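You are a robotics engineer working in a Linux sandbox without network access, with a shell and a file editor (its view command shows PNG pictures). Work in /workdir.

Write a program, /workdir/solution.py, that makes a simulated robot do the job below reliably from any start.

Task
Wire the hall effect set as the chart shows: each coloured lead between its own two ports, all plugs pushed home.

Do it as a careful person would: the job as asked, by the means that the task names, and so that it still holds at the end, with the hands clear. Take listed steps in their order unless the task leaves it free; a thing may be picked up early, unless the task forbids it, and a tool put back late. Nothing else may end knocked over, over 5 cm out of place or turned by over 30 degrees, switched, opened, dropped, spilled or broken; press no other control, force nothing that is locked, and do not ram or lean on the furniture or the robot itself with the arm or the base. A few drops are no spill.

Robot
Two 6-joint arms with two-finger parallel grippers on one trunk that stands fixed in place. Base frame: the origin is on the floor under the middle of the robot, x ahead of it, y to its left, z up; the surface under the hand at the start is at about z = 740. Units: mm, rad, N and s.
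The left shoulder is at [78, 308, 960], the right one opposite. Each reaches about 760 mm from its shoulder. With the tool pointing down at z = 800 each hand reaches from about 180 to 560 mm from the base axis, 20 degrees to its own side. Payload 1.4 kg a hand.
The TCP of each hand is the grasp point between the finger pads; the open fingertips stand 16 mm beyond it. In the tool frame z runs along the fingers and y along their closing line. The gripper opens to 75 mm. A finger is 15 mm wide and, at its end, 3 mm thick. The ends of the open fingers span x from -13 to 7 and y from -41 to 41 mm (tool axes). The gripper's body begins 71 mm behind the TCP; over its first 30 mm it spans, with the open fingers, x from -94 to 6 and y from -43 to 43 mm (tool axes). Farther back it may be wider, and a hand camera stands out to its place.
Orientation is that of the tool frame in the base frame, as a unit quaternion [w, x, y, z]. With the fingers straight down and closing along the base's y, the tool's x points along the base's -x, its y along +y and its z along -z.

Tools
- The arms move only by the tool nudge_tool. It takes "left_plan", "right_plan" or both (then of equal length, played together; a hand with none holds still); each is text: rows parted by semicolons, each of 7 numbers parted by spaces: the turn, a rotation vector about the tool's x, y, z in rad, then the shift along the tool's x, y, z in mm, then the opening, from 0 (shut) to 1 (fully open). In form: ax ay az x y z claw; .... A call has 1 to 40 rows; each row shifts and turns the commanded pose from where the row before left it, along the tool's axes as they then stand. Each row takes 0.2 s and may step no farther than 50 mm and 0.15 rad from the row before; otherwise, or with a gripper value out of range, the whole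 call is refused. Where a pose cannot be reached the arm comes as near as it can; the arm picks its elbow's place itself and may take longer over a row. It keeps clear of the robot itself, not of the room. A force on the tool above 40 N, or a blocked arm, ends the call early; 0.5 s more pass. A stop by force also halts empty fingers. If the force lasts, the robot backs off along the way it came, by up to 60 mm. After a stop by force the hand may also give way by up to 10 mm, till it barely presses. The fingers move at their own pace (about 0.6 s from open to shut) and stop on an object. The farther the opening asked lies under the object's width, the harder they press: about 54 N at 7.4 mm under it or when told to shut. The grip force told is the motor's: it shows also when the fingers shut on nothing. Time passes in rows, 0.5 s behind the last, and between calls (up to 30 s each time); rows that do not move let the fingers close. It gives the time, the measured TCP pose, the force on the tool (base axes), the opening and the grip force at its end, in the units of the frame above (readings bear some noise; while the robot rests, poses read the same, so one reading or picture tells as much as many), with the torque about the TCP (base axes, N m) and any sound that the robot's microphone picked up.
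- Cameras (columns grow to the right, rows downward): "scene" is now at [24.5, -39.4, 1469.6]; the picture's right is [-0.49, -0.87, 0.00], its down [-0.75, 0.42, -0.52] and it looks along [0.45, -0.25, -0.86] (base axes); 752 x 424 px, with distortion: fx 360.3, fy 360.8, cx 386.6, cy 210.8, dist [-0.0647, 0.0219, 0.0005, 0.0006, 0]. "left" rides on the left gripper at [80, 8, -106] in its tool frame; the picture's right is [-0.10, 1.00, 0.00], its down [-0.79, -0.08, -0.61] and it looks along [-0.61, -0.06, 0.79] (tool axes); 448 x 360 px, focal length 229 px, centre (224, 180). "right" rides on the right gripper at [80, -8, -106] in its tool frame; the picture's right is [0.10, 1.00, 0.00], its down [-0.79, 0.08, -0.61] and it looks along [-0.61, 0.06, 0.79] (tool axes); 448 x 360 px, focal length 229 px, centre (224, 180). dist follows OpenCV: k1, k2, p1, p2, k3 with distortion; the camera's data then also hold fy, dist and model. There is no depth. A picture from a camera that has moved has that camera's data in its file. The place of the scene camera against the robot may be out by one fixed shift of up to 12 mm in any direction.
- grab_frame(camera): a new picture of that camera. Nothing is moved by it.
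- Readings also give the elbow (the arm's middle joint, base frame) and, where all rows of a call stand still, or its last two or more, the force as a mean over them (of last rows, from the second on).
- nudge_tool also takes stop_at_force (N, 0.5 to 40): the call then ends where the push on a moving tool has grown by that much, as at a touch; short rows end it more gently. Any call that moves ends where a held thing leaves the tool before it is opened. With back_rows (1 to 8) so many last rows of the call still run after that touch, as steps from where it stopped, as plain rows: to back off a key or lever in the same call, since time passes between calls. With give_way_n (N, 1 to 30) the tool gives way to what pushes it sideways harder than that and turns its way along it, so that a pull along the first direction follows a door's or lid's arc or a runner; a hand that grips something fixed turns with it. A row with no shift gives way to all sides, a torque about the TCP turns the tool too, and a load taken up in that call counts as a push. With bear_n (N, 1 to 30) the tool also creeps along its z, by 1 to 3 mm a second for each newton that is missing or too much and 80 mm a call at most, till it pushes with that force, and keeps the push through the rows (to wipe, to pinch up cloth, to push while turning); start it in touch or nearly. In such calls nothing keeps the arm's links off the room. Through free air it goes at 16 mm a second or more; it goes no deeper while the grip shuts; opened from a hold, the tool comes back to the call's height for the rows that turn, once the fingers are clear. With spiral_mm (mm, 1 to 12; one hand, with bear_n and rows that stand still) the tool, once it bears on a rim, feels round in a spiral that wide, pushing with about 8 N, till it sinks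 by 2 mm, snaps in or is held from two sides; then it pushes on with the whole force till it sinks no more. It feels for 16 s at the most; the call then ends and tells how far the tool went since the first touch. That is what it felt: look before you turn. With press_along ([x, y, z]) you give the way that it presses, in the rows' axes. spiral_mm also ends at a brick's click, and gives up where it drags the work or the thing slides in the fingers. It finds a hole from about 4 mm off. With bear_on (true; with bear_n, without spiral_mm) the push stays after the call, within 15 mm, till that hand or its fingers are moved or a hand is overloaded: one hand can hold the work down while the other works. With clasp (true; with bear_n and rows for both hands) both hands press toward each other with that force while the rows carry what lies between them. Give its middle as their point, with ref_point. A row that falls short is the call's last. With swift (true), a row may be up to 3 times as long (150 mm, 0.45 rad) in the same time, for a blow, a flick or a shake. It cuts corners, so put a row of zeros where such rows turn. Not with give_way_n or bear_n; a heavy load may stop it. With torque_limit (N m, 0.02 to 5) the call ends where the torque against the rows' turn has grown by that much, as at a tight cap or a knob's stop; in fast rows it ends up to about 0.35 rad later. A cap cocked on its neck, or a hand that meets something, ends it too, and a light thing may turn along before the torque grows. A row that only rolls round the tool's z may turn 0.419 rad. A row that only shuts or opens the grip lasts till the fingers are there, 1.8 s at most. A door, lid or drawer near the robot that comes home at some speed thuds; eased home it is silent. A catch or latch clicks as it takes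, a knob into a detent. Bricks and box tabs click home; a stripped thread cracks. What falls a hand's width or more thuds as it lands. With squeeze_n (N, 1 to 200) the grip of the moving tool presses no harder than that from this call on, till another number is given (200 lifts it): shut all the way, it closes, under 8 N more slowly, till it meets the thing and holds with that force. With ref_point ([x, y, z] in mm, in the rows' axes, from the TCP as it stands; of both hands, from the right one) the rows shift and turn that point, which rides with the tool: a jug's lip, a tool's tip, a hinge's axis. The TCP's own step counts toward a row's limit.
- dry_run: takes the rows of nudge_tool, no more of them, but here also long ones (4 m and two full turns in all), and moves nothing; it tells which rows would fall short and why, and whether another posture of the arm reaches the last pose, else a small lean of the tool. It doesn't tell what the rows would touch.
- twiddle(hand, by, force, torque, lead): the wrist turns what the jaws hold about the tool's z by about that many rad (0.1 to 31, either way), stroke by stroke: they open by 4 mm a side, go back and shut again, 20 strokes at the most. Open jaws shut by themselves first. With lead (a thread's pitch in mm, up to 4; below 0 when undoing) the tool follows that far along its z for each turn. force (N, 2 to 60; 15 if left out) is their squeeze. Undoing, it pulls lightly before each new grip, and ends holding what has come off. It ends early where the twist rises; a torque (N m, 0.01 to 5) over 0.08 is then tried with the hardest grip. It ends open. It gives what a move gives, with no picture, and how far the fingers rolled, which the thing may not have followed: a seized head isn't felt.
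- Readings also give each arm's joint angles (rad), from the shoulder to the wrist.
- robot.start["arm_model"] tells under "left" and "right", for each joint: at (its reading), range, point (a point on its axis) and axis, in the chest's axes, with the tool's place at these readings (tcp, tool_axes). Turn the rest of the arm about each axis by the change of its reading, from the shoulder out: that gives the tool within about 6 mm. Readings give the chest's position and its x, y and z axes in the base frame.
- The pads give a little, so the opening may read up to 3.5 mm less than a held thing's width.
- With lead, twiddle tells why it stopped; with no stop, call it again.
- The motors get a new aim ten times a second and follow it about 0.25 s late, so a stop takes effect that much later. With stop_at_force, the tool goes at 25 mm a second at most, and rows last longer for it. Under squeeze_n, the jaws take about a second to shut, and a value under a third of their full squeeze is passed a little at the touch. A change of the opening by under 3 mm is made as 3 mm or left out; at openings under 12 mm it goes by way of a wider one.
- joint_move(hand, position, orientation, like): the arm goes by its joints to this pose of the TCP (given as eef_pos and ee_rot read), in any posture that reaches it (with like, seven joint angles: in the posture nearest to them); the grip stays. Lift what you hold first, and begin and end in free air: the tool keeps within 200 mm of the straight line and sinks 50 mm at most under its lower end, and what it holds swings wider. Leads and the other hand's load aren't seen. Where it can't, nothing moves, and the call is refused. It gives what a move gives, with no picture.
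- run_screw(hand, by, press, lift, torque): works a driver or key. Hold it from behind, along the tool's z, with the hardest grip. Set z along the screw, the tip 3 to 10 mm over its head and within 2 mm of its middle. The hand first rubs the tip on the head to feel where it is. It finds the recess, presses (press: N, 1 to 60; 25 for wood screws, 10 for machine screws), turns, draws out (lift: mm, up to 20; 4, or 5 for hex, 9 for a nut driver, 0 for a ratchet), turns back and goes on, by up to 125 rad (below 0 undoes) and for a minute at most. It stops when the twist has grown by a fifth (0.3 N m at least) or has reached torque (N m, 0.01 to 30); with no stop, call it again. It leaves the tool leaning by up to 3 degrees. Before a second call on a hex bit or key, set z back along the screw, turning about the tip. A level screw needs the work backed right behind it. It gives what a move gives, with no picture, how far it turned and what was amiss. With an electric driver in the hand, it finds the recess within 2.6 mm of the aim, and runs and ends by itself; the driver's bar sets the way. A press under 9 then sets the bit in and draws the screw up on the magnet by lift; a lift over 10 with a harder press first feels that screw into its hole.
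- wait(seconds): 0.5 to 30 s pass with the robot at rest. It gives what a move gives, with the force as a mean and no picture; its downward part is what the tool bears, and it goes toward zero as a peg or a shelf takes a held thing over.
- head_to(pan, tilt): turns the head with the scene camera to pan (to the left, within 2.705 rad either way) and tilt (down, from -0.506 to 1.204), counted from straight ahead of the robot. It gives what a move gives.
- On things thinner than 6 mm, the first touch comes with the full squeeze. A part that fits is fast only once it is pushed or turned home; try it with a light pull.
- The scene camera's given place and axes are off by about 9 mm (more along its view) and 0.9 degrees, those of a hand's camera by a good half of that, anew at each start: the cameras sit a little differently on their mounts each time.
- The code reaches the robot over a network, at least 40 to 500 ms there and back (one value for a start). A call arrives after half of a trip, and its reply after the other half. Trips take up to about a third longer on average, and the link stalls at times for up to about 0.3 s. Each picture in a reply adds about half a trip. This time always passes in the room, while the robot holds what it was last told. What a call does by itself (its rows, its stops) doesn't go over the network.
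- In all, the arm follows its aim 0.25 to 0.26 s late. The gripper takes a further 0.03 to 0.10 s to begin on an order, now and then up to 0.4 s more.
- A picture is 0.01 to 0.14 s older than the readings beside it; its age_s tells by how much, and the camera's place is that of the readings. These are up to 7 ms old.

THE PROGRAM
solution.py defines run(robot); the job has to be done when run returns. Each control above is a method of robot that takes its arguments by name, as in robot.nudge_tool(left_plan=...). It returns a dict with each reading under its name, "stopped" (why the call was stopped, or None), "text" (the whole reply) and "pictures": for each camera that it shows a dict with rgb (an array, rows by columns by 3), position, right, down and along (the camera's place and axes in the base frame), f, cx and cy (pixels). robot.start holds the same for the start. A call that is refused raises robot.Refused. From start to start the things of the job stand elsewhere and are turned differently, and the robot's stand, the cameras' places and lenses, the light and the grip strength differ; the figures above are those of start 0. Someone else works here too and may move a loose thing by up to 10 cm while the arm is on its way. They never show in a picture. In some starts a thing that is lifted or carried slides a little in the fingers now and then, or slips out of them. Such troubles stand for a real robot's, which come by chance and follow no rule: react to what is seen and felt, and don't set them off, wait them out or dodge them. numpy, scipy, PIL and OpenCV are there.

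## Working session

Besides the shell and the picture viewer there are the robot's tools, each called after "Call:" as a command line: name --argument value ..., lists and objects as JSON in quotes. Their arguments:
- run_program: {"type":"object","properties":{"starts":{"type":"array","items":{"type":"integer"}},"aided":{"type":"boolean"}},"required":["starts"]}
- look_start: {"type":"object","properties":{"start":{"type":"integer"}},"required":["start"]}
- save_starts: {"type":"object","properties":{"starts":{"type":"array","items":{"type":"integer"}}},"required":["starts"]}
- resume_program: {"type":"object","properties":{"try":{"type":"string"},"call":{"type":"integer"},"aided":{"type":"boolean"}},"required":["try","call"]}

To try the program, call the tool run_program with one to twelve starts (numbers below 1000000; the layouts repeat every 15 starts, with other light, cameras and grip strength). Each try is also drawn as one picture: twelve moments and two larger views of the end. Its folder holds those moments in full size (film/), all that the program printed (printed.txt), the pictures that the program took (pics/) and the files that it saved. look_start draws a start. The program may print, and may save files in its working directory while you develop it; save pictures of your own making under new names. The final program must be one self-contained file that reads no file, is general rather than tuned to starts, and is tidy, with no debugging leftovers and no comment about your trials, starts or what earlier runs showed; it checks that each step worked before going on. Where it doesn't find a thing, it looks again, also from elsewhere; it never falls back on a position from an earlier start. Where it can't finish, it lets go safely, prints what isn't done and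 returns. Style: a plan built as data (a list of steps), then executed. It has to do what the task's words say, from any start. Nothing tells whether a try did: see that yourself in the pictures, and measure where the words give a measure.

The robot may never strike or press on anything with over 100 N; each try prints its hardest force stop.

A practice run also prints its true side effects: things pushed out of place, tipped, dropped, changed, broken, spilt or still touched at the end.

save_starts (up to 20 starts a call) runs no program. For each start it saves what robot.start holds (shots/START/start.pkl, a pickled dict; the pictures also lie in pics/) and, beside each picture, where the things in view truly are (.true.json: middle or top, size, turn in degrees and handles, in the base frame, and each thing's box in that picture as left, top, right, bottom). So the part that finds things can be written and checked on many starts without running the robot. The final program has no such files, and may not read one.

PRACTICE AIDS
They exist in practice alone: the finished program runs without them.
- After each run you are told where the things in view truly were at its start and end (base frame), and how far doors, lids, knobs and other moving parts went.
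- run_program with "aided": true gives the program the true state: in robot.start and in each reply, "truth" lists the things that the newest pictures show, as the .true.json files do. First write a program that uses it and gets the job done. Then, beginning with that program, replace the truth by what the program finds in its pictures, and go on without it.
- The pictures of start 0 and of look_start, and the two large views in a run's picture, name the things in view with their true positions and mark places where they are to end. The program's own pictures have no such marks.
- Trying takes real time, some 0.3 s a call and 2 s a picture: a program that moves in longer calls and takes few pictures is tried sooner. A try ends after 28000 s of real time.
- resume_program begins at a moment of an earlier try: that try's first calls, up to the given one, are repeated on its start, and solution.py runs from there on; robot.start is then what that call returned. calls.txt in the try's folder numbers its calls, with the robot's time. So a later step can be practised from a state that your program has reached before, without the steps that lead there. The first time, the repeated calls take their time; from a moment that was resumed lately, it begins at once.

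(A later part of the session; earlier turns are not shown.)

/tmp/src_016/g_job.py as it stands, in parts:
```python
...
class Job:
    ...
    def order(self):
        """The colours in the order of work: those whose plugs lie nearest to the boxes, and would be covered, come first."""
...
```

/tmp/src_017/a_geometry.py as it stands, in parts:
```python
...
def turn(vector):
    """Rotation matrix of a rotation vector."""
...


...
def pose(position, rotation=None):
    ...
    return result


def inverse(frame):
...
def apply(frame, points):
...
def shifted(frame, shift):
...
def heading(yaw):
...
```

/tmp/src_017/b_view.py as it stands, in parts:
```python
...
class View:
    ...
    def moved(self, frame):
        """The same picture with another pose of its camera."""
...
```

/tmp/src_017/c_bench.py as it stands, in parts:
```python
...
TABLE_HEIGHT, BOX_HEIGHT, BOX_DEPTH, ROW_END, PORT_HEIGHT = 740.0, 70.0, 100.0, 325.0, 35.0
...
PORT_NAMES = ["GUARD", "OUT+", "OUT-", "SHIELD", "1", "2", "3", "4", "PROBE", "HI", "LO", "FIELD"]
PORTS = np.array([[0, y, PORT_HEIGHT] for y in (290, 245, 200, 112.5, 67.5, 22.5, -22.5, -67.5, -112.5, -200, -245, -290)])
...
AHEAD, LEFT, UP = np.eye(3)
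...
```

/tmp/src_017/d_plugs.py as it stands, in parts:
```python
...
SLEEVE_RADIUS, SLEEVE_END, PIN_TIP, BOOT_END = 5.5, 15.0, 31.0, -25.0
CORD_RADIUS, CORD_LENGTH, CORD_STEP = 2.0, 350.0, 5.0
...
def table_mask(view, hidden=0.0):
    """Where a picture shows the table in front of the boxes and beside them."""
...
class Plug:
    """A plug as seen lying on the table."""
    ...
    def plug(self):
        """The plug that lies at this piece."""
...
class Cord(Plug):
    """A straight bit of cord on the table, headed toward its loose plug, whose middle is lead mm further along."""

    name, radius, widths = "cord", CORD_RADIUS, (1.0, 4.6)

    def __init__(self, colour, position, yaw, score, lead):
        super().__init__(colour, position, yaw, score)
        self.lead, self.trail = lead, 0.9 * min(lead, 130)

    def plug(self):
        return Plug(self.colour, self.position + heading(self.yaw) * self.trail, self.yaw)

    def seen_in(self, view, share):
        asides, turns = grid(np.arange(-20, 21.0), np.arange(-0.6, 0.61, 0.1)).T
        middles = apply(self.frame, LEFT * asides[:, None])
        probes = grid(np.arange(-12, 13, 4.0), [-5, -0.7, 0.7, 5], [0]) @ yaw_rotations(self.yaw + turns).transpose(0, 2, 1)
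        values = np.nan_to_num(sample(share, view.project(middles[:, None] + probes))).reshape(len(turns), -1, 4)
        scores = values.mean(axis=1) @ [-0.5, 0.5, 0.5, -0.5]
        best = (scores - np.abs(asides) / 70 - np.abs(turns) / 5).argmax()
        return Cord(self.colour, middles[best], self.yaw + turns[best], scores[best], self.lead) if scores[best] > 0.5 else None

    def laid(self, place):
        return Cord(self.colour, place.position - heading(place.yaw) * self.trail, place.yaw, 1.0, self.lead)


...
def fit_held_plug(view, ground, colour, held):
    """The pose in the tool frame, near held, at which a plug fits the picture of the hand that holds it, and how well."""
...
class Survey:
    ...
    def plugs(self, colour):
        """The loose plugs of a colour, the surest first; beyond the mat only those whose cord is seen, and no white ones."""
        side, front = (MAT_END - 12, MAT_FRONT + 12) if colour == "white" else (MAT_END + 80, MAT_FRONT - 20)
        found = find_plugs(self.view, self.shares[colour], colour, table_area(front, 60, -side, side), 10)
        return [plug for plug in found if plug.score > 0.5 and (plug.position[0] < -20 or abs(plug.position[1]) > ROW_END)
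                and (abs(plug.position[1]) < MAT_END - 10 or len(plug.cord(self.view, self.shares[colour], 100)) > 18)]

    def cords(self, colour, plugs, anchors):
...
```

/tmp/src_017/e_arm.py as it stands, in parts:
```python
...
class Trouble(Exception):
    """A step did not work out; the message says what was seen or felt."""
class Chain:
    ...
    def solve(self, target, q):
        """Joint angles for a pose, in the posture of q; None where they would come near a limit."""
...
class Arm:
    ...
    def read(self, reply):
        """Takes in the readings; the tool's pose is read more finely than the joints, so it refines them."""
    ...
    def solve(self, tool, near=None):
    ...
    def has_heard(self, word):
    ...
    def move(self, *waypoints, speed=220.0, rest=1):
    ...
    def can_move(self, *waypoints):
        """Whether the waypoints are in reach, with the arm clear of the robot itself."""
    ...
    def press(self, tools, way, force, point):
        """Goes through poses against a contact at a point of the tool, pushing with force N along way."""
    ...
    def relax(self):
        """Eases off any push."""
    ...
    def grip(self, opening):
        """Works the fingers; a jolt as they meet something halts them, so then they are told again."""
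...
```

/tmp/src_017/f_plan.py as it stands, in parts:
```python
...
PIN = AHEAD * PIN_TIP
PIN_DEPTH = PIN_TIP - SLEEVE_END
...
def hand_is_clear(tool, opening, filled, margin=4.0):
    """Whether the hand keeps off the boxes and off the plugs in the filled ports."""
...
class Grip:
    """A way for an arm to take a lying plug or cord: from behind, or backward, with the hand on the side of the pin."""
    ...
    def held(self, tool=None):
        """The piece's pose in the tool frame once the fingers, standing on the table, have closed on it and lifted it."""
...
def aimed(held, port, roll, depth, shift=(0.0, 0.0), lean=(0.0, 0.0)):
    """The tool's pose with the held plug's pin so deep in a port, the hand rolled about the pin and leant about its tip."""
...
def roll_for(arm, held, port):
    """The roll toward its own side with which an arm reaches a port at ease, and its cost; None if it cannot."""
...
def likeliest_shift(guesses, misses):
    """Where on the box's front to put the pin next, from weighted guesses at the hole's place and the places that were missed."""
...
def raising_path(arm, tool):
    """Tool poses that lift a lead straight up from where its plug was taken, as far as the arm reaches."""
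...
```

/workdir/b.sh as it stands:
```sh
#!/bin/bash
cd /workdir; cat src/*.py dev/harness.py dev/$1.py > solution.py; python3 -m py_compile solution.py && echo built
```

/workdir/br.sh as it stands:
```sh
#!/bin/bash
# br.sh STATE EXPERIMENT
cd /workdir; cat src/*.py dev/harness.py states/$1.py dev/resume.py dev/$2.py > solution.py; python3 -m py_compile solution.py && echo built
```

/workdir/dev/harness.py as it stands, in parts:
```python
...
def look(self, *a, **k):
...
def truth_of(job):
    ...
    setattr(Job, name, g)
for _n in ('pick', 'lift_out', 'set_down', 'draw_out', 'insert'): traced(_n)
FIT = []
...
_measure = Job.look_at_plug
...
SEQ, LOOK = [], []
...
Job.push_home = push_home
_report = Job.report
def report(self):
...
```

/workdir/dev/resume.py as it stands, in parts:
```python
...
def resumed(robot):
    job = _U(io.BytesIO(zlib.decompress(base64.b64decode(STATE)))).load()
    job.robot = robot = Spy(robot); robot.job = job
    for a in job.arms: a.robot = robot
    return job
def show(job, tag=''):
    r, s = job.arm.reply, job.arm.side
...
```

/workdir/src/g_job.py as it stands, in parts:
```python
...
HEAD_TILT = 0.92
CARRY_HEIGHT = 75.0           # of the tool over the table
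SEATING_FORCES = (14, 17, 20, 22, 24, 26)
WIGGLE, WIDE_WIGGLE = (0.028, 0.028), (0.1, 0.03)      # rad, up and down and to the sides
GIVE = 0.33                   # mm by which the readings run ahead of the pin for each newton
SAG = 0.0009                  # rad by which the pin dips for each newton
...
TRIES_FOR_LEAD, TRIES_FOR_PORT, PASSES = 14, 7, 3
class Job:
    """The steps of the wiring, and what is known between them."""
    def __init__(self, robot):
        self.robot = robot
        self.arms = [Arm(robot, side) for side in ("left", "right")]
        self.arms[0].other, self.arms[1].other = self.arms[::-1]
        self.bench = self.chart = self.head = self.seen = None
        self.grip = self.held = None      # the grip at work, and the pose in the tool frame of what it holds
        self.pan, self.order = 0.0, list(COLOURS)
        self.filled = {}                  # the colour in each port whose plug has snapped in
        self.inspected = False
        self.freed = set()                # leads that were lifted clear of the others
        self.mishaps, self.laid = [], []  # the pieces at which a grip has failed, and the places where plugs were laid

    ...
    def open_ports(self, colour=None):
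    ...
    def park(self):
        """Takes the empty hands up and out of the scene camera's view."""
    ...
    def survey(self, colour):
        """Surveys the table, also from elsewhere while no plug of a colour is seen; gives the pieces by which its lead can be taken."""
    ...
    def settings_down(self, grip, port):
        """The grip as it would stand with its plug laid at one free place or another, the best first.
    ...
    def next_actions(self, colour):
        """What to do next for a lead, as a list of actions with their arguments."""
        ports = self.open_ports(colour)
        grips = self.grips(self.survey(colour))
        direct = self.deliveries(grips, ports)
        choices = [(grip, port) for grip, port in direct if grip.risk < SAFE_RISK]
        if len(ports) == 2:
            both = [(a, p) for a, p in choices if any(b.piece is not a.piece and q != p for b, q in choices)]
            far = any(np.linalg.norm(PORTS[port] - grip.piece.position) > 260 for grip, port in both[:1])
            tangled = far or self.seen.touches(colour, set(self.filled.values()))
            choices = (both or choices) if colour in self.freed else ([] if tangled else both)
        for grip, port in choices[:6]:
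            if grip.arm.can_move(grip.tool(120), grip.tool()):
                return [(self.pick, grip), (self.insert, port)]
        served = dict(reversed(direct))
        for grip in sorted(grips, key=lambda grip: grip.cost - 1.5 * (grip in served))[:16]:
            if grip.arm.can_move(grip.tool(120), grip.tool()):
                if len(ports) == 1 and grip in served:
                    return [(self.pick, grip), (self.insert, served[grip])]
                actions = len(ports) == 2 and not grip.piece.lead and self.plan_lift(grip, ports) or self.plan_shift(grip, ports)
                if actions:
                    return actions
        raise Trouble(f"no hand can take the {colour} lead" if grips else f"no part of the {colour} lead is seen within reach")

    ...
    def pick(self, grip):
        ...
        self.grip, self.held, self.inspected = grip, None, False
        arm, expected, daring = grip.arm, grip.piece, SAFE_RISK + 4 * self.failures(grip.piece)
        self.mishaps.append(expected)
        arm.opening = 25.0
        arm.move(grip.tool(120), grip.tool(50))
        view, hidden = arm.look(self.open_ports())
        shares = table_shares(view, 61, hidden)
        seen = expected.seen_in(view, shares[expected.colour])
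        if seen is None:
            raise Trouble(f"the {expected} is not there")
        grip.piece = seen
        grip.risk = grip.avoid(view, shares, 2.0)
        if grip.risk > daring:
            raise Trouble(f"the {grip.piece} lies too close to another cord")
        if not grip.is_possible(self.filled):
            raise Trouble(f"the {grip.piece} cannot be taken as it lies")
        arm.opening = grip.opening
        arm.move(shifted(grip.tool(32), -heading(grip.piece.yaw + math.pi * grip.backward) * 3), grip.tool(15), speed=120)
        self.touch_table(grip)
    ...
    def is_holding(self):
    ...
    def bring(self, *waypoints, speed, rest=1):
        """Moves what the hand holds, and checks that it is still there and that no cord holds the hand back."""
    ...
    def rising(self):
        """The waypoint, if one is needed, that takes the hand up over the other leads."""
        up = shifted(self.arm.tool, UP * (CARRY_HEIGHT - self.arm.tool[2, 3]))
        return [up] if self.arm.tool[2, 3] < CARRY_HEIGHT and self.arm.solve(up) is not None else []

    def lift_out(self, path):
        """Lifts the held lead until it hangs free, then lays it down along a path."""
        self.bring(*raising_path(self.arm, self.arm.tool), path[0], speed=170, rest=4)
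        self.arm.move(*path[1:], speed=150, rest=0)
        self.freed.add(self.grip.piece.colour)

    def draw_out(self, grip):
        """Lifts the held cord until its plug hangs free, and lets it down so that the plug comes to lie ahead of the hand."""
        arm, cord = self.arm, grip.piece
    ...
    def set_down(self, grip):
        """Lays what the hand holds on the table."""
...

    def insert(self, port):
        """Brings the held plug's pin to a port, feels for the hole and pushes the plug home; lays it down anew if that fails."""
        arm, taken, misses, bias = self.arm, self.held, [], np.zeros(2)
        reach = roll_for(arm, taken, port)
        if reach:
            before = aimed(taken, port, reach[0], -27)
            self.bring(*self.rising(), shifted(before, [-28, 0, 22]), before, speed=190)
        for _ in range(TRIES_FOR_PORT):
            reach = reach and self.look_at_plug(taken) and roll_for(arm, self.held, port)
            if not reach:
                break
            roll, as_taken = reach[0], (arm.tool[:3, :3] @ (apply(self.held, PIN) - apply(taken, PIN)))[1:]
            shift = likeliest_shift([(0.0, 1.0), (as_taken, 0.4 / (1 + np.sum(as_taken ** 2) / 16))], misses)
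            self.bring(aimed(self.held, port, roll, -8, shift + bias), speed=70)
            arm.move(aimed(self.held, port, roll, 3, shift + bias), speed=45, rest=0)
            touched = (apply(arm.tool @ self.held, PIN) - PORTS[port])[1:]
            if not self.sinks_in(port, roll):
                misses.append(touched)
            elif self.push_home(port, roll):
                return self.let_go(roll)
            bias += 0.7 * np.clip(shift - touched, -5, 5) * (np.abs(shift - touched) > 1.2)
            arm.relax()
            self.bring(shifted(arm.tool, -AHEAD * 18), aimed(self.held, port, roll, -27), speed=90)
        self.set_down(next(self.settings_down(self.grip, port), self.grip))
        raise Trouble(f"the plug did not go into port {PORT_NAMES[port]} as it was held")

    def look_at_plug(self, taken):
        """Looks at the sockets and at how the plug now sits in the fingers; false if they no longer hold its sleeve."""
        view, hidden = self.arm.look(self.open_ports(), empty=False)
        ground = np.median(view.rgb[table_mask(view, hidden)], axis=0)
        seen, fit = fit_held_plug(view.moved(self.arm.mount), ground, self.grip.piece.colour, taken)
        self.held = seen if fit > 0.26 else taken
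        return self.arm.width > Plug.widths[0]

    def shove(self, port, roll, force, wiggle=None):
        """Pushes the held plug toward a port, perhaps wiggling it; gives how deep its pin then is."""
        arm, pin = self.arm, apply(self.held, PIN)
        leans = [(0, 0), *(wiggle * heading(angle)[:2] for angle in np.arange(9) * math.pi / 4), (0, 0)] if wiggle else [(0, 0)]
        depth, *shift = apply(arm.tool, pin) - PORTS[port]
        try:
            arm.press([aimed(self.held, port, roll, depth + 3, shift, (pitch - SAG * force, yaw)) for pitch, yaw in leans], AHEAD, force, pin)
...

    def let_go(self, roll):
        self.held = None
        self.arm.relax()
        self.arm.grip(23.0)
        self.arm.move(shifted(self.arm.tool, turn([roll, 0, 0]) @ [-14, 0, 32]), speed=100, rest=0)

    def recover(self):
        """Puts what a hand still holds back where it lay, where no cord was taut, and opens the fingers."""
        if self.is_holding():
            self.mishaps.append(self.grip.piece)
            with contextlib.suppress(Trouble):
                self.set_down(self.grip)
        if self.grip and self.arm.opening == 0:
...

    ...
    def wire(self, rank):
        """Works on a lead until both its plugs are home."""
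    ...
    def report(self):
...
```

```bash
cd /workdir && python3 - <<'E'
import re
p='src/g_job.py'; s=open(p).read()
def rep(a,b):
    global s
    assert s.count(a)==1,(s.count(a),a); s=s.replace(a,b)
rep("""CARRY_HEIGHT = 75.0           # of the tool over the table
SEATING_FORCES = (14, 17, 20, 22, 24, 26)
""","""CARRY_HEIGHT = 85.0           # of the tool over the table
PIN_WAY = ((-26, 25), (-12, 25), (-7, 0))              # depth and height of a pin that goes over any cord in front of its port
SEATING_FORCES, PULLING_FORCES = (14, 17, 20, 22, 24), (7, 9, 12, 15, 19)
""")
rep("""        self.inspected = False
        self.freed""","""        self.standing = {}                # the grip and roll for each port whose plug is in but not yet home
        self.inspected = False
        self.freed""")
rep("""        ports = self.open_ports(colour)
        grips = self.grips(self.survey(colour))
""","""        ports = self.open_ports(colour)
        for port in set(ports) & set(self.standing):
            return [(self.reseat, port)]
        grips = self.grips(self.survey(colour))
""")
rep("""        if seen is None:
            raise""","""        if seen is None:
            self.mishaps.append(expected)
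            raise""")
rep('''        """The waypoint, if one is needed, that takes the hand up over the other leads."""
        up = shifted(self.arm.tool, UP * (CARRY_HEIGHT - self.arm.tool[2, 3]))
        return [up] if self.arm.tool[2, 3] < CARRY_HEIGHT and self.arm.solve(up) is not None else []
''','''        """The waypoint, if one is needed, that takes the hand up over the other leads.

        A plug also goes backward and dips its pin, so that a cord which lies on the pin slides off.
        """
        tool, options = self.arm.tool, ((25, 0.45), (25, 0), (0, 0))
        for back, dip in options[2 if self.grip.piece.lead else self.grip.backward:] if tool[2, 3] < CARRY_HEIGHT else []:
            up = tool @ self.held @ pose(-AHEAD * back, turn(LEFT * dip)) @ inverse(self.held)
            up[2, 3] = CARRY_HEIGHT
            if hand_is_clear(up, 11, []) and self.arm.can_move(up):
                return [up]
        return []
''')
rep("self.bring(*raising_path(self.arm, self.arm.tool), path[0]","self.bring(*self.rising(), *raising_path(self.arm, self.arm.tool), path[0]")
a=s.index("    def insert(self, port):"); b=s.index("    def let_go(self, roll):")
s=s[:a]+'''    def insert(self, port):
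        """Brings the held plug's pin to a port, feels for the hole and pushes the plug home; lays it down anew if that fails."""
        arm, taken, misses, bias = self.arm, self.held, [], np.zeros(2)
        reach = roll_for(arm, taken, port)
        if reach:
            self.approach(port, reach[0])
        for number in range(TRIES_FOR_PORT):
            reach = reach and self.look_at_plug(taken, 0.41 * (number > 1)) and roll_for(arm, self.held, port)
            if not reach:
                break
            roll, as_taken = reach[0], (arm.tool[:3, :3] @ (apply(self.held, PIN) - apply(taken, PIN)))[1:]
            shift = likeliest_shift([(0.0, 1.0), (as_taken, 0.4 / (1 + np.sum(as_taken ** 2) / 16))], misses)
            self.bring(*(aimed(self.held, port, roll, depth, shift + bias + [0, over]) for depth, over in PIN_WAY), speed=70)
            arm.move(aimed(self.held, port, roll, 3, shift + bias), speed=45, rest=0)
            touched = self.pin_in(port)[1:]
            bias += 0.7 * np.clip(shift - touched, -5, 5) * (np.abs(shift - touched) > 1.2)
            if self.sinks_in(port, roll):
                self.standing[port] = (self.grip, roll)
                if self.seat(port, (3,)):
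                    return
                self.approach(port, roll)
            else:
                misses.append(touched)
                arm.relax()
                self.bring(shifted(arm.tool, -AHEAD * 18), aimed(self.held, port, roll, -27), speed=90)
        self.set_down(next(self.settings_down(self.grip, port), self.grip))
        raise Trouble(f"the plug did not go into port {PORT_NAMES[port]} as it was held")

    def reseat(self, port):
        """Grips anew a plug that stands in a port short of home, and pushes it home, or takes it out and inserts it again."""
        self.park()
        (self.grip, roll), self.inspected = self.standing[port], False
        arm, self.held = self.arm, self.grip.held() @ pose(UP * 3)
        around = aimed(self.held, port, roll, PIN_DEPTH - 4)
        arm.opening = 23.0
        arm.move(shifted(around, [-30, 0, 90]), shifted(around, turn([roll, 0, 0]) @ [-8, 0, 32]))
        arm.move(around, speed=70)
        arm.grip(0)
        if arm.width < Plug.widths[0]:
            del self.standing[port]
            self.let_go(roll)
            raise Trouble(f"no plug stands in port {PORT_NAMES[port]}")
        arm.sounds.clear()
        if not self.seat(port, PULLING_FORCES):
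            self.insert(port)

    def approach(self, port, roll):
        before = aimed(self.held, port, roll, -27)
        self.bring(*self.rising(), shifted(before, [-18, 0, 45]), before, speed=190)

    def look_at_plug(self, taken, least_fit):
        """Looks at the sockets and at how the plug now sits in the fingers; false if that is unclear or they have lost its sleeve."""
        view, hidden = self.arm.look(self.open_ports(), empty=False)
        ground = np.median(view.rgb[table_mask(view, hidden)], axis=0)
        seen, fit = fit_held_plug(view.moved(self.arm.mount), ground, self.grip.piece.colour, taken)
        self.held = seen if fit > 0.26 else taken
        return self.arm.width > Plug.widths[0] and max(fit, 0) >= least_fit

    def pin_in(self, port):
        """Where the tip of the held plug's pin is, from the mouth of a port."""
        return apply(self.arm.tool @ self.held, PIN) - PORTS[port]

    def shove(self, port, roll, force, wiggle=None):
        """Pushes the held plug toward a port (below 0: pulls it), perhaps wiggling it; gives how deep its pin then is."""
        leans = [(0, 0), *(wiggle * heading(angle)[:2] for angle in np.arange(9) * math.pi / 4), (0, 0)] if wiggle else [(0, 0)]
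        (depth, *shift), way = self.pin_in(port), np.sign(force)
        try:
            self.arm.press([aimed(self.held, port, roll, depth + 3 * way, shift, (pitch - SAG * force, yaw)) for pitch, yaw in leans],
                           AHEAD * way, abs(force), apply(self.held, PIN))
        except Trouble:
            force = 3 * way
        return self.pin_in(port)[0] - GIVE * force

    def sinks_in(self, port, roll):
        """Whether the pin meets something and then gives way to a push, as it does in the hole and not on the box's front."""
        self.arm.sounds.clear()
        first = self.shove(port, roll, 3)
        if first > 11:
            return False
        depth = self.shove(port, roll, 11)
        if 0.4 < depth - first < 2.5 and depth < 8:
            depth = self.shove(port, roll, 13, WIDE_WIGGLE)
        return depth - first > 2.5 or depth > 8 or self.arm.has_heard("snap")

    def seat(self, port, pulls):
        """Pushes a plug home (true) or, if it does not snap in, pulls it out again (false); lets go of one that does neither."""
        _, roll = self.standing[port]
        home = self.push_home(port, roll)
        if not home and self.pull_out(port, roll, pulls):
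            del self.standing[port]
            return False
        if home:
            self.filled[port] = self.standing.pop(port)[0].piece.colour
        self.let_go(roll)
        if not home:
            raise Trouble(f"the plug stands in port {PORT_NAMES[port]} short of home")
        return True

    def push_home(self, port, roll):
        """Pushes harder and harder until the plug snaps in, and then once more; gives whether it did."""
        for force in SEATING_FORCES:
            self.shove(port, roll, force, WIGGLE)
            if self.arm.has_heard("snap"):
                self.shove(port, roll, min(force + 3, 20))
                return True
        return False

    def pull_out(self, port, roll, forces):
        """Pulls harder and harder until the hand comes away; gives whether it did so with the plug."""
        self.arm.relax()
        start = self.pin_in(port)[0]
        for force in forces:
            if self.shove(port, roll, -force, WIGGLE) < start - 12:
                self.arm.relax()
                return self.is_holding()
        return False

'''+s[b:]
rep('''        if self.is_holding():
            self.mishaps.append''','''        if self.is_holding() and all(grip is not self.grip for grip, _ in self.standing.values()):
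            self.mishaps.append''')
open(p,'w').write(s)
p='src/d_plugs.py'; s=open(p).read()
rep('"cord", CORD_RADIUS, (1.0, 4.6)','"cord", CORD_RADIUS, (0.45, 4.6)')
rep('''        return [plug for plug in found if plug.score > 0.5 and (plug.position[0] < -20 or abs(plug.position[1]) > ROW_END)
''','''        return [plug for plug in found if plug.score > 0.5
                and (max(plug.position[0] + 20, apply(plug.frame, AHEAD * PIN_TIP)[0] - 3) < 0 or abs(plug.position[1]) > ROW_END)
''')
open(p,'w').write(s)
p='dev/harness.py'; s=open(p).read()
rep("for _n in ('pick', 'lift_out', 'set_down', 'draw_out', 'insert')","for _n in ('pick', 'lift_out', 'set_down', 'draw_out', 'insert', 'reseat')")
rep("""def look_at_plug(self, taken):
    r = _measure(self, taken)""","""def look_at_plug(self, taken, least):
    r = _measure(self, taken, least)""")
rep("_report = Job.report","""_pull = Job.pull_out
def pull_out(self, port, roll, forces):
    r = _pull(self, port, roll, forces); print('    pull', *SEQ, 'OUT' if r else 'STAYS', truth_of(self) or ''); SEQ.clear()
    return r
Job.pull_out = pull_out
_report = Job.report""")
open(p,'w').write(s)
p='dev/resume.py'; s=open(p).read()
rep("    for a in job.arms: a.robot = robot\n","    for a in job.arms: a.robot = robot\n    job.__dict__.setdefault('standing', {})\n")
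open(p,'w').write(s)
E
cat > dev/x1.py <<'E'
def experiment(job):
    port, roll, arm = 2, 0.0, job.arm
    job.standing[port] = (job.grip, roll)
    try: job.seat(port, (3,))
    except Trouble as t: print(t); job.recover()
    job.wire(job.order.index('black'))
    job.standing[8] = (Grip(job.arms[1], Plug('white', [-100, 0, 5.5], 0), 0.5), 0.0)
    job.wire(job.order.index('white'))
    job.park(); job.report()
E
./br.sh 017_16_517 x1
```

```text
built
```

Call:
resume_program --try "017_start16" --call 517 --aided true

```text
start 16: the program ran to its end; ended at 1021 s after 111 calls; force stops 0; side effects: none; picture: runs/021_start16/film.png
truly, at the start (base frame, mm): blue lead middle [303.0, 270.0, 743.0]; blue plug middle [404.0, 339.0, 745.0], turned -76.0 degrees; blue plug middle [424.0, 256.0, 745.0], turned -76.0 degrees; red lead middle [293.0, 134.0, 743.0]; red plug middle [390.0, 207.0, 745.0], turned -74.0 degrees; red plug middle [414.0, 125.0, 745.0], turned -74.0 degrees; white lead middle [299.0, 14.0, 743.0]; white plug middle [415.0, 51.0, 745.0], turned -93.0 degrees; white plug middle [412.0, -34.0, 745.0], turned -93.0 degrees; black lead middle [253.0, -126.0, 743.0]; black plug middle [370.0, -88.0, 745.0], turned -92.0 degrees; black plug middle [366.0, -173.0, 745.0], turned -92.0 degrees; yellow lead middle [321.0, -278.0, 743.0]; yellow plug middle [438.0, -242.0, 745.0], turned -93.0 degrees; yellow plug middle [433.0, -327.0, 745.0], turned -93.0 degrees; green lead middle [328.0, -394.0, 743.0]
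truly, at the end (base frame, mm): blue lead middle [417.0, -227.0, 772.0]; blue plug middle [493.0, -128.0, 776.0], turned -90.0 degrees; blue plug middle [493.0, -305.0, 776.0], turned 90.0 degrees; red lead middle [386.0, 97.0, 757.0]; red plug middle [493.0, 185.0, 776.0], turned -90.0 degrees; red plug middle [493.0, 7.0, 776.0], turned -90.0 degrees; white lead middle [397.0, -259.0, 776.0]; white plug middle [493.0, -350.0, 776.0], turned 89.0 degrees; white plug middle [492.0, -173.0, 776.0], turned -90.0 degrees; black lead middle [395.0, 33.0, 763.0]; black plug middle [493.0, -83.0, 776.0], turned -90.0 degrees; black plug middle [493.0, 140.0, 776.0], turned 89.0 degrees; yellow lead middle [410.0, -152.0, 768.0]; yellow plug middle [492.0, -260.0, 776.0], turned -90.0 degrees; yellow plug middle [493.0, -38.0, 776.0], turned -90.0 degrees; green lead middle [427.0, 153.0, 761.0]
    home 14:10.6 17:11.1 20:11.2 22:11.4 24:10.7 UNSEATED
    pull -3:10.7 STAYS ([488.0, 140.0, 776.0], 91.0, 90)
the plug stands in port OUT- short of home
[853 #15] reseat 2
    home 14:14.4 17:14.9 20:14.6 22:14.6 24:14.7 UNSEATED
    pull -7:14.4 -9:-57.0 OUT ([415.0, 154.0, 749.0], 97.0, 76)
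[892 #33] insert 2
    try OUT- #36 fit 0.50 pitch -0 pin [-0.9 -0.2 -4. ] sock 0 roll 0.0 touch [ 2.7 -0.6  0.8] ([477.0, 139.0, 778.0], 90.0, 91) 3:3.1 11:10.0 IN
    home 14:13.9 17:17.2! 20:16.8!
[916 #48] reseat 8
    home 14:14.3 17:16.5! 20:16.4!
[945 #65] pick right white cord at -161, 5, turned 10 tilt 0.25 back False cost 10.0 lead 55 plug [-112.   14.]
    held risk 0.6 width 2.2
[957 #72] draw_out right white cord at -174, -285, turned 0 tilt 0.25 back False cost 10.0 lead 55 plug [-125. -285.]
[969 #79] pick right white plug at -116, -265, turned 49 tilt 0.5 back False cost 1.2
[982 #86] insert 11
    try FIELD #89 fit 0.53 pitch -14 pin [ 0.1 -0.2 -5.2] sock 0 roll 0.0 touch [ 1.8 -1.9 -0.6] ([478.0, -352.0, 774.0], 80.0, 104) 3:0.9 11:0.5 miss
    try FIELD #96 fit 0.57 pitch -0 pin [-0.1 -0.2 -0.3] sock 0 roll 0.0 touch [ 1.9 -0.3 -0.1] ([478.0, -351.0, 776.0], 89.0, 90) 3:3.3 11:8.6 IN
    home 14:11.1 17:15.3! 20:15.5!
```

```bash
cd /workdir && ./b.sh m1 && rm -rf /tmp/src_022 && cp -r src /tmp/src_022
```

```text
built
```

Call:
run_program --starts '[30,31,32,33,34,35,36,37,38,39]' --aided true

```text
start 30: the program ran to its end; ended at 976 s after 568 calls; force stops 1, the hardest at 40 N; side effects: none; picture: runs/022_start30/film.png
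truly, at the start (base frame, mm): blue lead middle [335.0, 130.0, 743.0]; blue plug middle [448.0, 176.0, 745.0], turned -88.0 degrees; blue plug middle [450.0, 91.0, 745.0], turned -88.0 degrees; red lead middle [342.0, 29.0, 743.0]; red plug middle [463.0, 48.0, 745.0], turned -101.0 degrees; red plug middle [446.0, -35.0, 745.0], turned -101.0 degrees; white lead middle [318.0, -25.0, 743.0]; white plug middle [436.0, 4.0, 745.0], turned -97.0 degrees; white plug middle [426.0, -81.0, 745.0], turned -97.0 degrees; black lead middle [395.0, -143.0, 743.0]; black plug middle [510.0, -101.0, 745.0], turned -91.0 degrees; black plug middle [509.0, -186.0, 745.0], turned -91.0 degrees; yellow lead middle [289.0, -243.0, 743.0]; yellow plug middle [408.0, -271.0, 745.0], turned -124.0 degrees; yellow plug middle [361.0, -342.0, 746.0], turned -123.0 degrees; green lead middle [376.0, -367.0, 743.0]
truly, at the end (base frame, mm): blue lead middle [438.0, -272.0, 761.0]; blue plug middle [543.0, -355.0, 776.0], turned 90.0 degrees; blue plug middle [543.0, -178.0, 776.0], turned -90.0 degrees; red lead middle [446.0, 38.0, 773.0]; red plug middle [543.0, -43.0, 776.0], turned 90.0 degrees; red plug middle [543.0, 135.0, 776.0], turned -90.0 degrees; white lead middle [437.0, -316.0, 764.0]; white plug middle [543.0, -400.0, 776.0], turned 90.0 degrees; white plug middle [543.0, -223.0, 776.0], turned -90.0 degrees; black lead middle [444.0, -21.0, 759.0]; black plug middle [543.0, 90.0, 776.0], turned -90.0 degrees; black plug middle [543.0, -133.0, 776.0], turned -90.0 degrees; yellow lead middle [441.0, -200.0, 771.0]; yellow plug middle [543.0, -88.0, 776.0], turned -90.0 degrees; yellow plug middle [543.0, -310.0, 776.0], turned -90.0 degrees; green lead middle [451.0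, 88.0, 764.0]
             
                                                                                          
                                                                                          
                                                                                          
                                                                                          
                                                                                          
                                                                                          
                                                                                          
                                                                                          
                                                                                          
                                                                                          
                                                                                          
                                                                                          
                                                                                          
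                                                                                          
                                                                                          
                                                                                          
                                                                                          
                                                                                          
                                                                                          
                                                                                          
                                                                                          
                                                                                          
                                                                                          
                                                                                          
                                                                                          
                                                                                          
                                                                                          
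FILLED 12 time 976 calls 568

start 31: the program ran to its end; ended at 846 s after 432 calls; force stops 1, the hardest at 40 N; side effects: none; picture: runs/022_start31/film.png
truly, at the start (base frame, mm): blue lead middle [303.0, 270.0, 743.0]; blue plug middle [404.0, 339.0, 745.0], turned -76.0 degrees; blue plug middle [424.0, 256.0, 745.0], turned -76.0 degrees; red lead middle [293.0, 134.0, 743.0]; red plug middle [390.0, 207.0, 745.0], turned -74.0 degrees; red plug middle [414.0, 125.0, 745.0], turned -74.0 degrees; white lead middle [299.0, 14.0, 743.0]; white plug middle [415.0, 51.0, 745.0], turned -93.0 degrees; white plug middle [412.0, -34.0, 745.0], turned -93.0 degrees; black lead middle [253.0, -126.0, 743.0]; black plug middle [370.0, -88.0, 745.0], turned -92.0 degrees; black plug middle [366.0, -173.0, 745.0], turned -92.0 degrees; yellow lead middle [321.0, -278.0, 743.0]; yellow plug middle [438.0, -242.0, 745.0], turned -93.0 degrees; yellow plug middle [433.0, -327.0, 745.0], turned -93.0 degrees; green lead middle [328.0, -394.0, 743.0]
truly, at the end (base frame, mm): blue lead middle [424.0, -230.0, 767.0]; blue plug middle [493.0, -128.0, 776.0], turned -90.0 degrees; blue plug middle [493.0, -305.0, 776.0], turned -90.0 degrees; red lead middle [388.0, 102.0, 760.0]; red plug middle [493.0, 185.0, 776.0], turned -90.0 degrees; red plug middle [493.0, 7.0, 776.0], turned -90.0 degrees; white lead middle [417.0, -269.0, 763.0]; white plug middle [493.0, -350.0, 776.0], turned -90.0 degrees; white plug middle [493.0, -173.0, 776.0], turned -90.0 degrees; black lead middle [413.0, 31.0, 769.0]; black plug middle [493.0, -82.0, 776.0], turned -90.0 degrees; black plug middle [493.0, 139.0, 776.0], turned -88.0 degrees; yellow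 lead middle [405.0, -149.0, 768.0]; yellow plug middle [493.0, -260.0, 776.0], turned -90.0 degrees; yellow plug middle [493.0, -38.0, 776.0], turned -90.0 degrees; green lead middle [407.0, 139.0, 764.0]
             
                                                                                          
                                                                                          
                                                                                          
                                                                                          
                                                                                          
                                                                                          
                                                                                          
                                                                                          
                                                                                          
                                                                                          
                                                                                          
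                                                                                          
                                                                                          
                                                                                          
                                                                                          
                                                                                          
                                                                                          
                                                                                          
                                                                                          
                                                                                          
                                                                                          
                                                                                          
                                                                                          
                                                                                          
                                                                                          
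                                                                                          
                                                                                          
FILLED 12 time 846 calls 432

start 32: the program ran to its end; ended at 935 s after 533 calls; force stops 0; side effects: none; picture: runs/022_start32/film.png
truly, at the start (base frame, mm): blue lead middle [269.0, 215.0, 742.0]; blue plug middle [370.0, 283.0, 745.0], turned -77.0 degrees; blue plug middle [390.0, 200.0, 745.0], turned -77.0 degrees; red lead middle [337.0, 72.0, 743.0]; red plug middle [436.0, 144.0, 745.0], turned -72.0 degrees; red plug middle [459.0, 64.0, 745.0], turned -79.0 degrees; white lead middle [366.0, 59.0, 743.0]; white plug middle [481.0, 103.0, 745.0], turned -90.0 degrees; white plug middle [480.0, 17.0, 745.0], turned -85.0 degrees; black lead middle [385.0, -69.0, 743.0]; black plug middle [494.0, -15.0, 745.0], turned -84.0 degrees; black plug middle [503.0, -99.0, 745.0], turned -84.0 degrees; yellow lead middle [309.0, -154.0, 743.0]; yellow plug middle [431.0, -154.0, 745.0], turned -110.0 degrees; yellow plug middle [402.0, -233.0, 745.0], turned -110.0 degrees; green lead middle [321.0, -292.0, 743.0]
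truly, at the end (base frame, mm): blue lead middle [438.0, -174.0, 761.0]; blue plug middle [543.0, -78.0, 776.0], turned -90.0 degrees; blue plug middle [543.0, -255.0, 776.0], turned -90.0 degrees; red lead middle [450.0, 126.0, 772.0]; red plug middle [543.0, 57.0, 776.0], turned -90.0 degrees; red plug middle [543.0, 235.0, 776.0], turned -90.0 degrees; white lead middle [459.0, -202.0, 760.0]; white plug middle [543.0, -300.0, 776.0], turned -90.0 degrees; white plug middle [543.0, -123.0, 776.0], turned -90.0 degrees; black lead middle [466.0, 77.0, 769.0]; black plug middle [543.0, -32.0, 776.0], turned -90.0 degrees; black plug middle [543.0, 190.0, 776.0], turned -90.0 degrees; yellow lead middle [443.0, -99.0, 759.0]; yellow plug middle [543.0, 12.0, 776.0], turned -90.0 degrees; yellow plug middle [543.0, -210.0, 776.0], turned -90.0 degrees; green lead middle [500.0, 204.0, 765.0]
             
                                                                                          
                                                                                          
                                                                                          
                                                                                          
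                                                                                          
                                                                                          
                                                                                          
                                                                                          
                                                                                          
                                                                                          
                                                                                          
                                                                                          
                                                                                          
                                                                                          
                                                                                          
                                                                                          
                                                                                          
                                                                                          
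                                                                                          
                                                                                          
                                                                                          
                                                                                          
                                                                                          
                                                                                          
                                                                                          
                                                                                          
                                                                                          
FILLED 12 time 935 calls 533

start 33: the program ran to its end; ended at 757 s after 459 calls; force stops 4, the hardest at 40 N; side effects: none; picture: runs/022_start33/film.png
truly, at the start (base frame, mm): blue lead middle [238.0, 185.0, 741.0]; blue plug middle [329.0, 267.0, 745.0], turned -68.0 degrees; blue plug middle [360.0, 189.0, 745.0], turned -68.0 degrees; red lead middle [347.0, 86.0, 743.0]; red plug middle [460.0, 133.0, 745.0], turned -88.0 degrees; red plug middle [463.0, 48.0, 745.0], turned -88.0 degrees; white lead middle [318.0, -42.0, 743.0]; white plug middle [436.0, 4.0, 745.0], turned -85.0 degrees; white plug middle [428.0, -80.0, 745.0], turned -87.0 degrees; black lead middle [357.0, -64.0, 743.0]; black plug middle [478.0, -45.0, 745.0], turned -102.0 degrees; black plug middle [459.0, -129.0, 745.0], turned -98.0 degrees; yellow lead middle [329.0, -241.0, 743.0]; yellow plug middle [440.0, -190.0, 745.0], turned -86.0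 degrees; yellow plug middle [447.0, -275.0, 745.0], turned -86.0 degrees; green lead middle [337.0, -288.0, 743.0]
truly, at the end (base frame, mm): blue lead middle [452.0, -173.0, 764.0]; blue plug middle [543.0, -255.0, 776.0], turned -89.0 degrees; blue plug middle [543.0, -78.0, 776.0], turned -90.0 degrees; red lead middle [435.0, 148.0, 758.0]; red plug middle [543.0, 235.0, 776.0], turned -90.0 degrees; red plug middle [540.0, 57.0, 776.0], turned -90.0 degrees; white lead middle [443.0, -225.0, 760.0]; white plug middle [543.0, -123.0, 776.0], turned 90.0 degrees; white plug middle [542.0, -300.0, 776.0], turned -90.0 degrees; black lead middle [457.0, 66.0, 772.0]; black plug middle [543.0, -33.0, 776.0], turned -90.0 degrees; black plug middle [543.0, 190.0, 776.0], turned -90.0 degrees; yellow lead middle [452.0, -99.0, 760.0]; yellow plug middle [543.0, 12.0, 776.0], turned -90.0 degrees; yellow plug middle [543.0, -210.0, 776.0], turned -90.0 degrees; green lead middle [472.0, 213.0, 778.0]
             
                                                                                          
                                                                                          
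                                                                                          
                                                                                          
                                                                                          
                                                                                          
                                                                                          
                                                                                          
                                                                                          
                                                                                          
                                                                                          
                                                                                          
                                                                                          
                                                                                          
                                                                                          
                                                                                          
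                                                                                          
                                                                                          
                                                                                          
                                                                                          
                                                                                          
                                                                                          
                                                                                          
                                                                                          
                                                                                          
                                                                                          
                                                                                          
FILLED 12 time 757 calls 459

start 34: the program ran to its end; ended at 995 s after 676 calls; force stops 0; side effects: none; picture: runs/022_start34/film.png
truly, at the start (base frame, mm): blue lead middle [286.0, 178.0, 743.0]; blue plug middle [386.0, 239.0, 745.0], turned -79.0 degrees; blue plug middle [413.0, 157.0, 745.0], turned -83.0 degrees; red lead middle [288.0, 158.0, 743.0]; red plug middle [407.0, 188.0, 745.0], turned -96.0 degrees; red plug middle [397.0, 104.0, 745.0], turned -97.0 degrees; white lead middle [302.0, -41.0, 743.0]; white plug middle [379.0, 54.0, 745.0], turned -59.0 degrees; white plug middle [422.0, -20.0, 745.0], turned -59.0 degrees; black lead middle [303.0, -154.0, 743.0]; black plug middle [411.0, -97.0, 745.0], turned -83.0 degrees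; black plug middle [422.0, -182.0, 745.0], turned -84.0 degrees; yellow lead middle [254.0, -212.0, 744.0]; yellow plug middle [376.0, -225.0, 745.0], turned -115.0 degrees; yellow plug middle [338.0, -301.0, 745.0], turned -117.0 degrees; green lead middle [310.0, -406.0, 743.0]
truly, at the end (base frame, mm): blue lead middle [464.0, -67.0, 769.0]; blue plug middle [493.0, -128.0, 776.0], turned -90.0 degrees; blue plug middle [420.0, 71.0, 752.0], turned 33.0 degrees; red lead middle [390.0, 102.0, 762.0]; red plug middle [493.0, 185.0, 776.0], turned -90.0 degrees; red plug middle [493.0, 7.0, 776.0], turned -90.0 degrees; white lead middle [387.0, -254.0, 763.0]; white plug middle [493.0, -350.0, 776.0], turned 89.0 degrees; white plug middle [493.0, -173.0, 776.0], turned 90.0 degrees; black lead middle [394.0, 22.0, 760.0]; black plug middle [493.0, 140.0, 776.0], turned -90.0 degrees; black plug middle [493.0, -83.0, 776.0], turned -90.0 degrees; yellow lead middle [395.0, -143.0, 770.0]; yellow plug middle [492.0, -260.0, 776.0], turned -90.0 degrees; yellow plug middle [493.0, -38.0, 776.0], turned 91.0 degrees; green lead middle [408.0, 131.0, 764.0]
             
                                                                                          
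                                                                                          
                                                                                          
                                                                                          
                                                                                          
                                                                                          
                                                                                          
                                                                                          
                                                                                          
                                                                                          
                                                                                          
                                                                                          
                                                                                          
                                                                                          
                                                                                          
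                                                                                          
                                                                                          
                                                                                          
                                                                                          
                                                                                          
                                                                                          
                                                                                          
                                                                                          
                                                                                          
                                                                                          
                                                                                          
                                                                                          
FILLED 11 time 995 calls 676

start 35: the program ran to its end; ended at 811 s after 476 calls; force stops 1, the hardest at 40 N; side effects: none; picture: runs/022_start35/film.png
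truly, at the start (base frame, mm): blue lead middle [289.0, 232.0, 743.0]; blue plug middle [400.0, 283.0, 745.0], turned -86.0 degrees; blue plug middle [406.0, 198.0, 745.0], turned -86.0 degrees; red lead middle [384.0, 87.0, 743.0]; red plug middle [494.0, 139.0, 745.0], turned -85.0 degrees; red plug middle [501.0, 54.0, 745.0], turned -85.0 degrees; white lead middle [329.0, -9.0, 743.0]; white plug middle [447.0, 21.0, 745.0], turned -96.0 degrees; white plug middle [438.0, -63.0, 745.0], turned -96.0 degrees; black lead middle [368.0, -184.0, 743.0]; black plug middle [487.0, -153.0, 745.0], turned -96.0 degrees; black plug middle [478.0, -239.0, 745.0], turned -96.0 degrees; yellow lead middle [283.0, -214.0, 743.0]; yellow plug middle [404.0, -196.0, 745.0], turned -102.0 degrees; yellow plug middle [386.0, -279.0, 745.0], turned -102.0 degrees; green lead middle [331.0, -481.0, 743.0]
truly, at the end (base frame, mm): blue lead middle [506.0, -282.0, 766.0]; blue plug middle [542.0, -178.0, 776.0], turned -90.0 degrees; blue plug middle [543.0, -355.0, 776.0], turned -91.0 degrees; red lead middle [436.0, 36.0, 774.0]; red plug middle [543.0, 135.0, 776.0], turned -90.0 degrees; red plug middle [543.0, -43.0, 776.0], turned -90.0 degrees; white lead middle [460.0, -337.0, 777.0]; white plug middle [543.0, -223.0, 776.0], turned 90.0 degrees; white plug middle [543.0, -400.0, 776.0], turned 91.0 degrees; black lead middle [458.0, -31.0, 768.0]; black plug middle [543.0, -132.0, 776.0], turned -90.0 degrees; black plug middle [543.0, 90.0, 776.0], turned -90.0 degrees; yellow lead middle [443.0, -198.0, 758.0]; yellow plug middle [543.0, -88.0, 776.0], turned -90.0 degrees; yellow plug middle [543.0, -310.0, 776.0], turned -90.0 degrees; green lead middle [443.0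, 96.0, 771.0]
             
                                                                                          
                                                                                          
                                                                                          
                                                                                          
                                                                                          
                                                                                          
                                                                                          
                                                                                          
                                                                                          
                                                                                          
                                                                                          
                                                                                          
                                                                                          
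                                                                                          
                                                                                          
                                                                                          
                                                                                          
                                                                                          
                                                                                          
                                                                                          
                                                                                          
                                                                                          
                                                                                          
                                                                                          
                                                                                          
                                                                                          
                                                                                          
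FILLED 12 time 810 calls 476

start 36: the program ran to its end; ended at 741 s after 434 calls; force stops 0; side effects: none; picture: runs/022_start36/film.png
truly, at the start (base frame, mm): blue lead middle [305.0, 314.0, 741.0]; blue plug middle [425.0, 287.0, 745.0], turned -124.0 degrees; blue plug middle [379.0, 218.0, 745.0], turned -120.0 degrees; red lead middle [329.0, 182.0, 743.0]; red plug middle [451.0, 176.0, 745.0], turned -112.0 degrees; red plug middle [417.0, 98.0, 745.0], turned -113.0 degrees; white lead middle [322.0, 11.0, 743.0]; white plug middle [441.0, 38.0, 745.0], turned -97.0 degrees; white plug middle [430.0, -46.0, 745.0], turned -97.0 degrees; black lead middle [316.0, -164.0, 743.0]; black plug middle [432.0, -124.0, 745.0], turned -91.0 degrees; black plug middle [430.0, -209.0, 745.0], turned -91.0 degrees; yellow lead middle [273.0, -330.0, 743.0]; yellow plug middle [390.0, -293.0, 745.0], turned -93.0 degrees; yellow plug middle [386.0, -378.0, 745.0], turned -93.0 degrees; green lead middle [363.0, -535.0, 743.0]
truly, at the end (base frame, mm): blue lead middle [404.0, -272.0, 763.0]; blue plug middle [491.0, -355.0, 776.0], turned -90.0 degrees; blue plug middle [493.0, -178.0, 776.0], turned -90.0 degrees; red lead middle [387.0, 39.0, 767.0]; red plug middle [493.0, -43.0, 776.0], turned 90.0 degrees; red plug middle [493.0, 135.0, 776.0], turned -90.0 degrees; white lead middle [393.0, -324.0, 760.0]; white plug middle [493.0, -400.0, 776.0], turned 90.0 degrees; white plug middle [493.0, -223.0, 776.0], turned -90.0 degrees; black lead middle [409.0, -20.0, 770.0]; black plug middle [493.0, -133.0, 776.0], turned -90.0 degrees; black plug middle [493.0, 90.0, 776.0], turned -90.0 degrees; yellow lead middle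 [393.0, -197.0, 758.0]; yellow plug middle [493.0, -88.0, 776.0], turned -90.0 degrees; yellow plug middle [493.0, -310.0, 776.0], turned -90.0 degrees; green lead middle [404.0, 80.0, 771.0]
             
                                                                                          
                                                                                          
                                                                                          
                                                                                          
                                                                                          
                                                                                          
                                                                                          
                                                                                          
                                                                                          
                                                                                          
                                                                                          
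                                                                                          
                                                                                          
                                                                                          
                                                                                          
                                                                                          
                                                                                          
                                                                                          
                                                                                          
                                                                                          
                                                                                          
                                                                                          
                                                                                          
                                                                                          
                                                                                          
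                                                                                          
                                                                                          
FILLED 12 time 740 calls 434

start 37: the program ran to its end; ended at 786 s after 418 calls; force stops 1, the hardest at 40 N; side effects: none; picture: runs/022_start37/film.png
truly, at the start (base frame, mm): blue lead middle [279.0, 204.0, 742.0]; blue plug middle [399.0, 251.0, 745.0], turned -81.0 degrees; blue plug middle [388.0, 168.0, 745.0], turned -89.0 degrees; red lead middle [281.0, 96.0, 743.0]; red plug middle [398.0, 115.0, 745.0], turned -101.0 degrees; red plug middle [389.0, 35.0, 745.0], turned -101.0 degrees; white lead middle [327.0, -113.0, 743.0]; white plug middle [400.0, -14.0, 745.0], turned -58.0 degrees; white plug middle [446.0, -88.0, 745.0], turned -57.0 degrees; black lead middle [316.0, -195.0, 743.0]; black plug middle [430.0, -159.0, 745.0], turned -94.0 degrees; black plug middle [430.0, -235.0, 745.0], turned -90.0 degrees; yellow lead middle [387.0, -378.0, 743.0]; yellow plug middle [461.0, -281.0, 745.0], turned -58.0 degrees; yellow plug middle [507.0, -353.0, 745.0], turned -58.0 degrees; green lead middle [382.0, -553.0, 743.0]
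truly, at the end (base frame, mm): blue lead middle [476.0, -276.0, 770.0]; blue plug middle [543.0, -178.0, 776.0], turned -90.0 degrees; blue plug middle [543.0, -355.0, 776.0], turned -90.0 degrees; red lead middle [439.0, 39.0, 766.0]; red plug middle [543.0, -42.0, 776.0], turned 89.0 degrees; red plug middle [543.0, 135.0, 776.0], turned -90.0 degrees; white lead middle [436.0, -311.0, 757.0]; white plug middle [543.0, -223.0, 776.0], turned -90.0 degrees; white plug middle [543.0, -400.0, 776.0], turned -90.0 degrees; black lead middle [470.0, -23.0, 773.0]; black plug middle [543.0, -133.0, 776.0], turned -90.0 degrees; black plug middle [543.0, 90.0, 776.0], turned -90.0 degrees; yellow lead middle [451.0, -207.0, 767.0]; yellow plug middle [543.0, -310.0, 776.0], turned -90.0 degrees; yellow plug middle [543.0, -88.0, 776.0], turned -90.0 degrees; green lead middle [439.0, 98.0, 764.0]
             
                                                                                          
                                                                                          
                                                                                          
                                                                                          
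                                                                                          
                                                                                          
                                                                                          
                                                                                          
                                                                                          
                                                                                          
                                                                                          
                                                                                          
                                                                                          
                                                                                          
                                                                                          
                                                                                          
                                                                                          
                                                                                          
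                                                                                          
                                                                                          
                                                                                          
                                                                                          
                                                                                          
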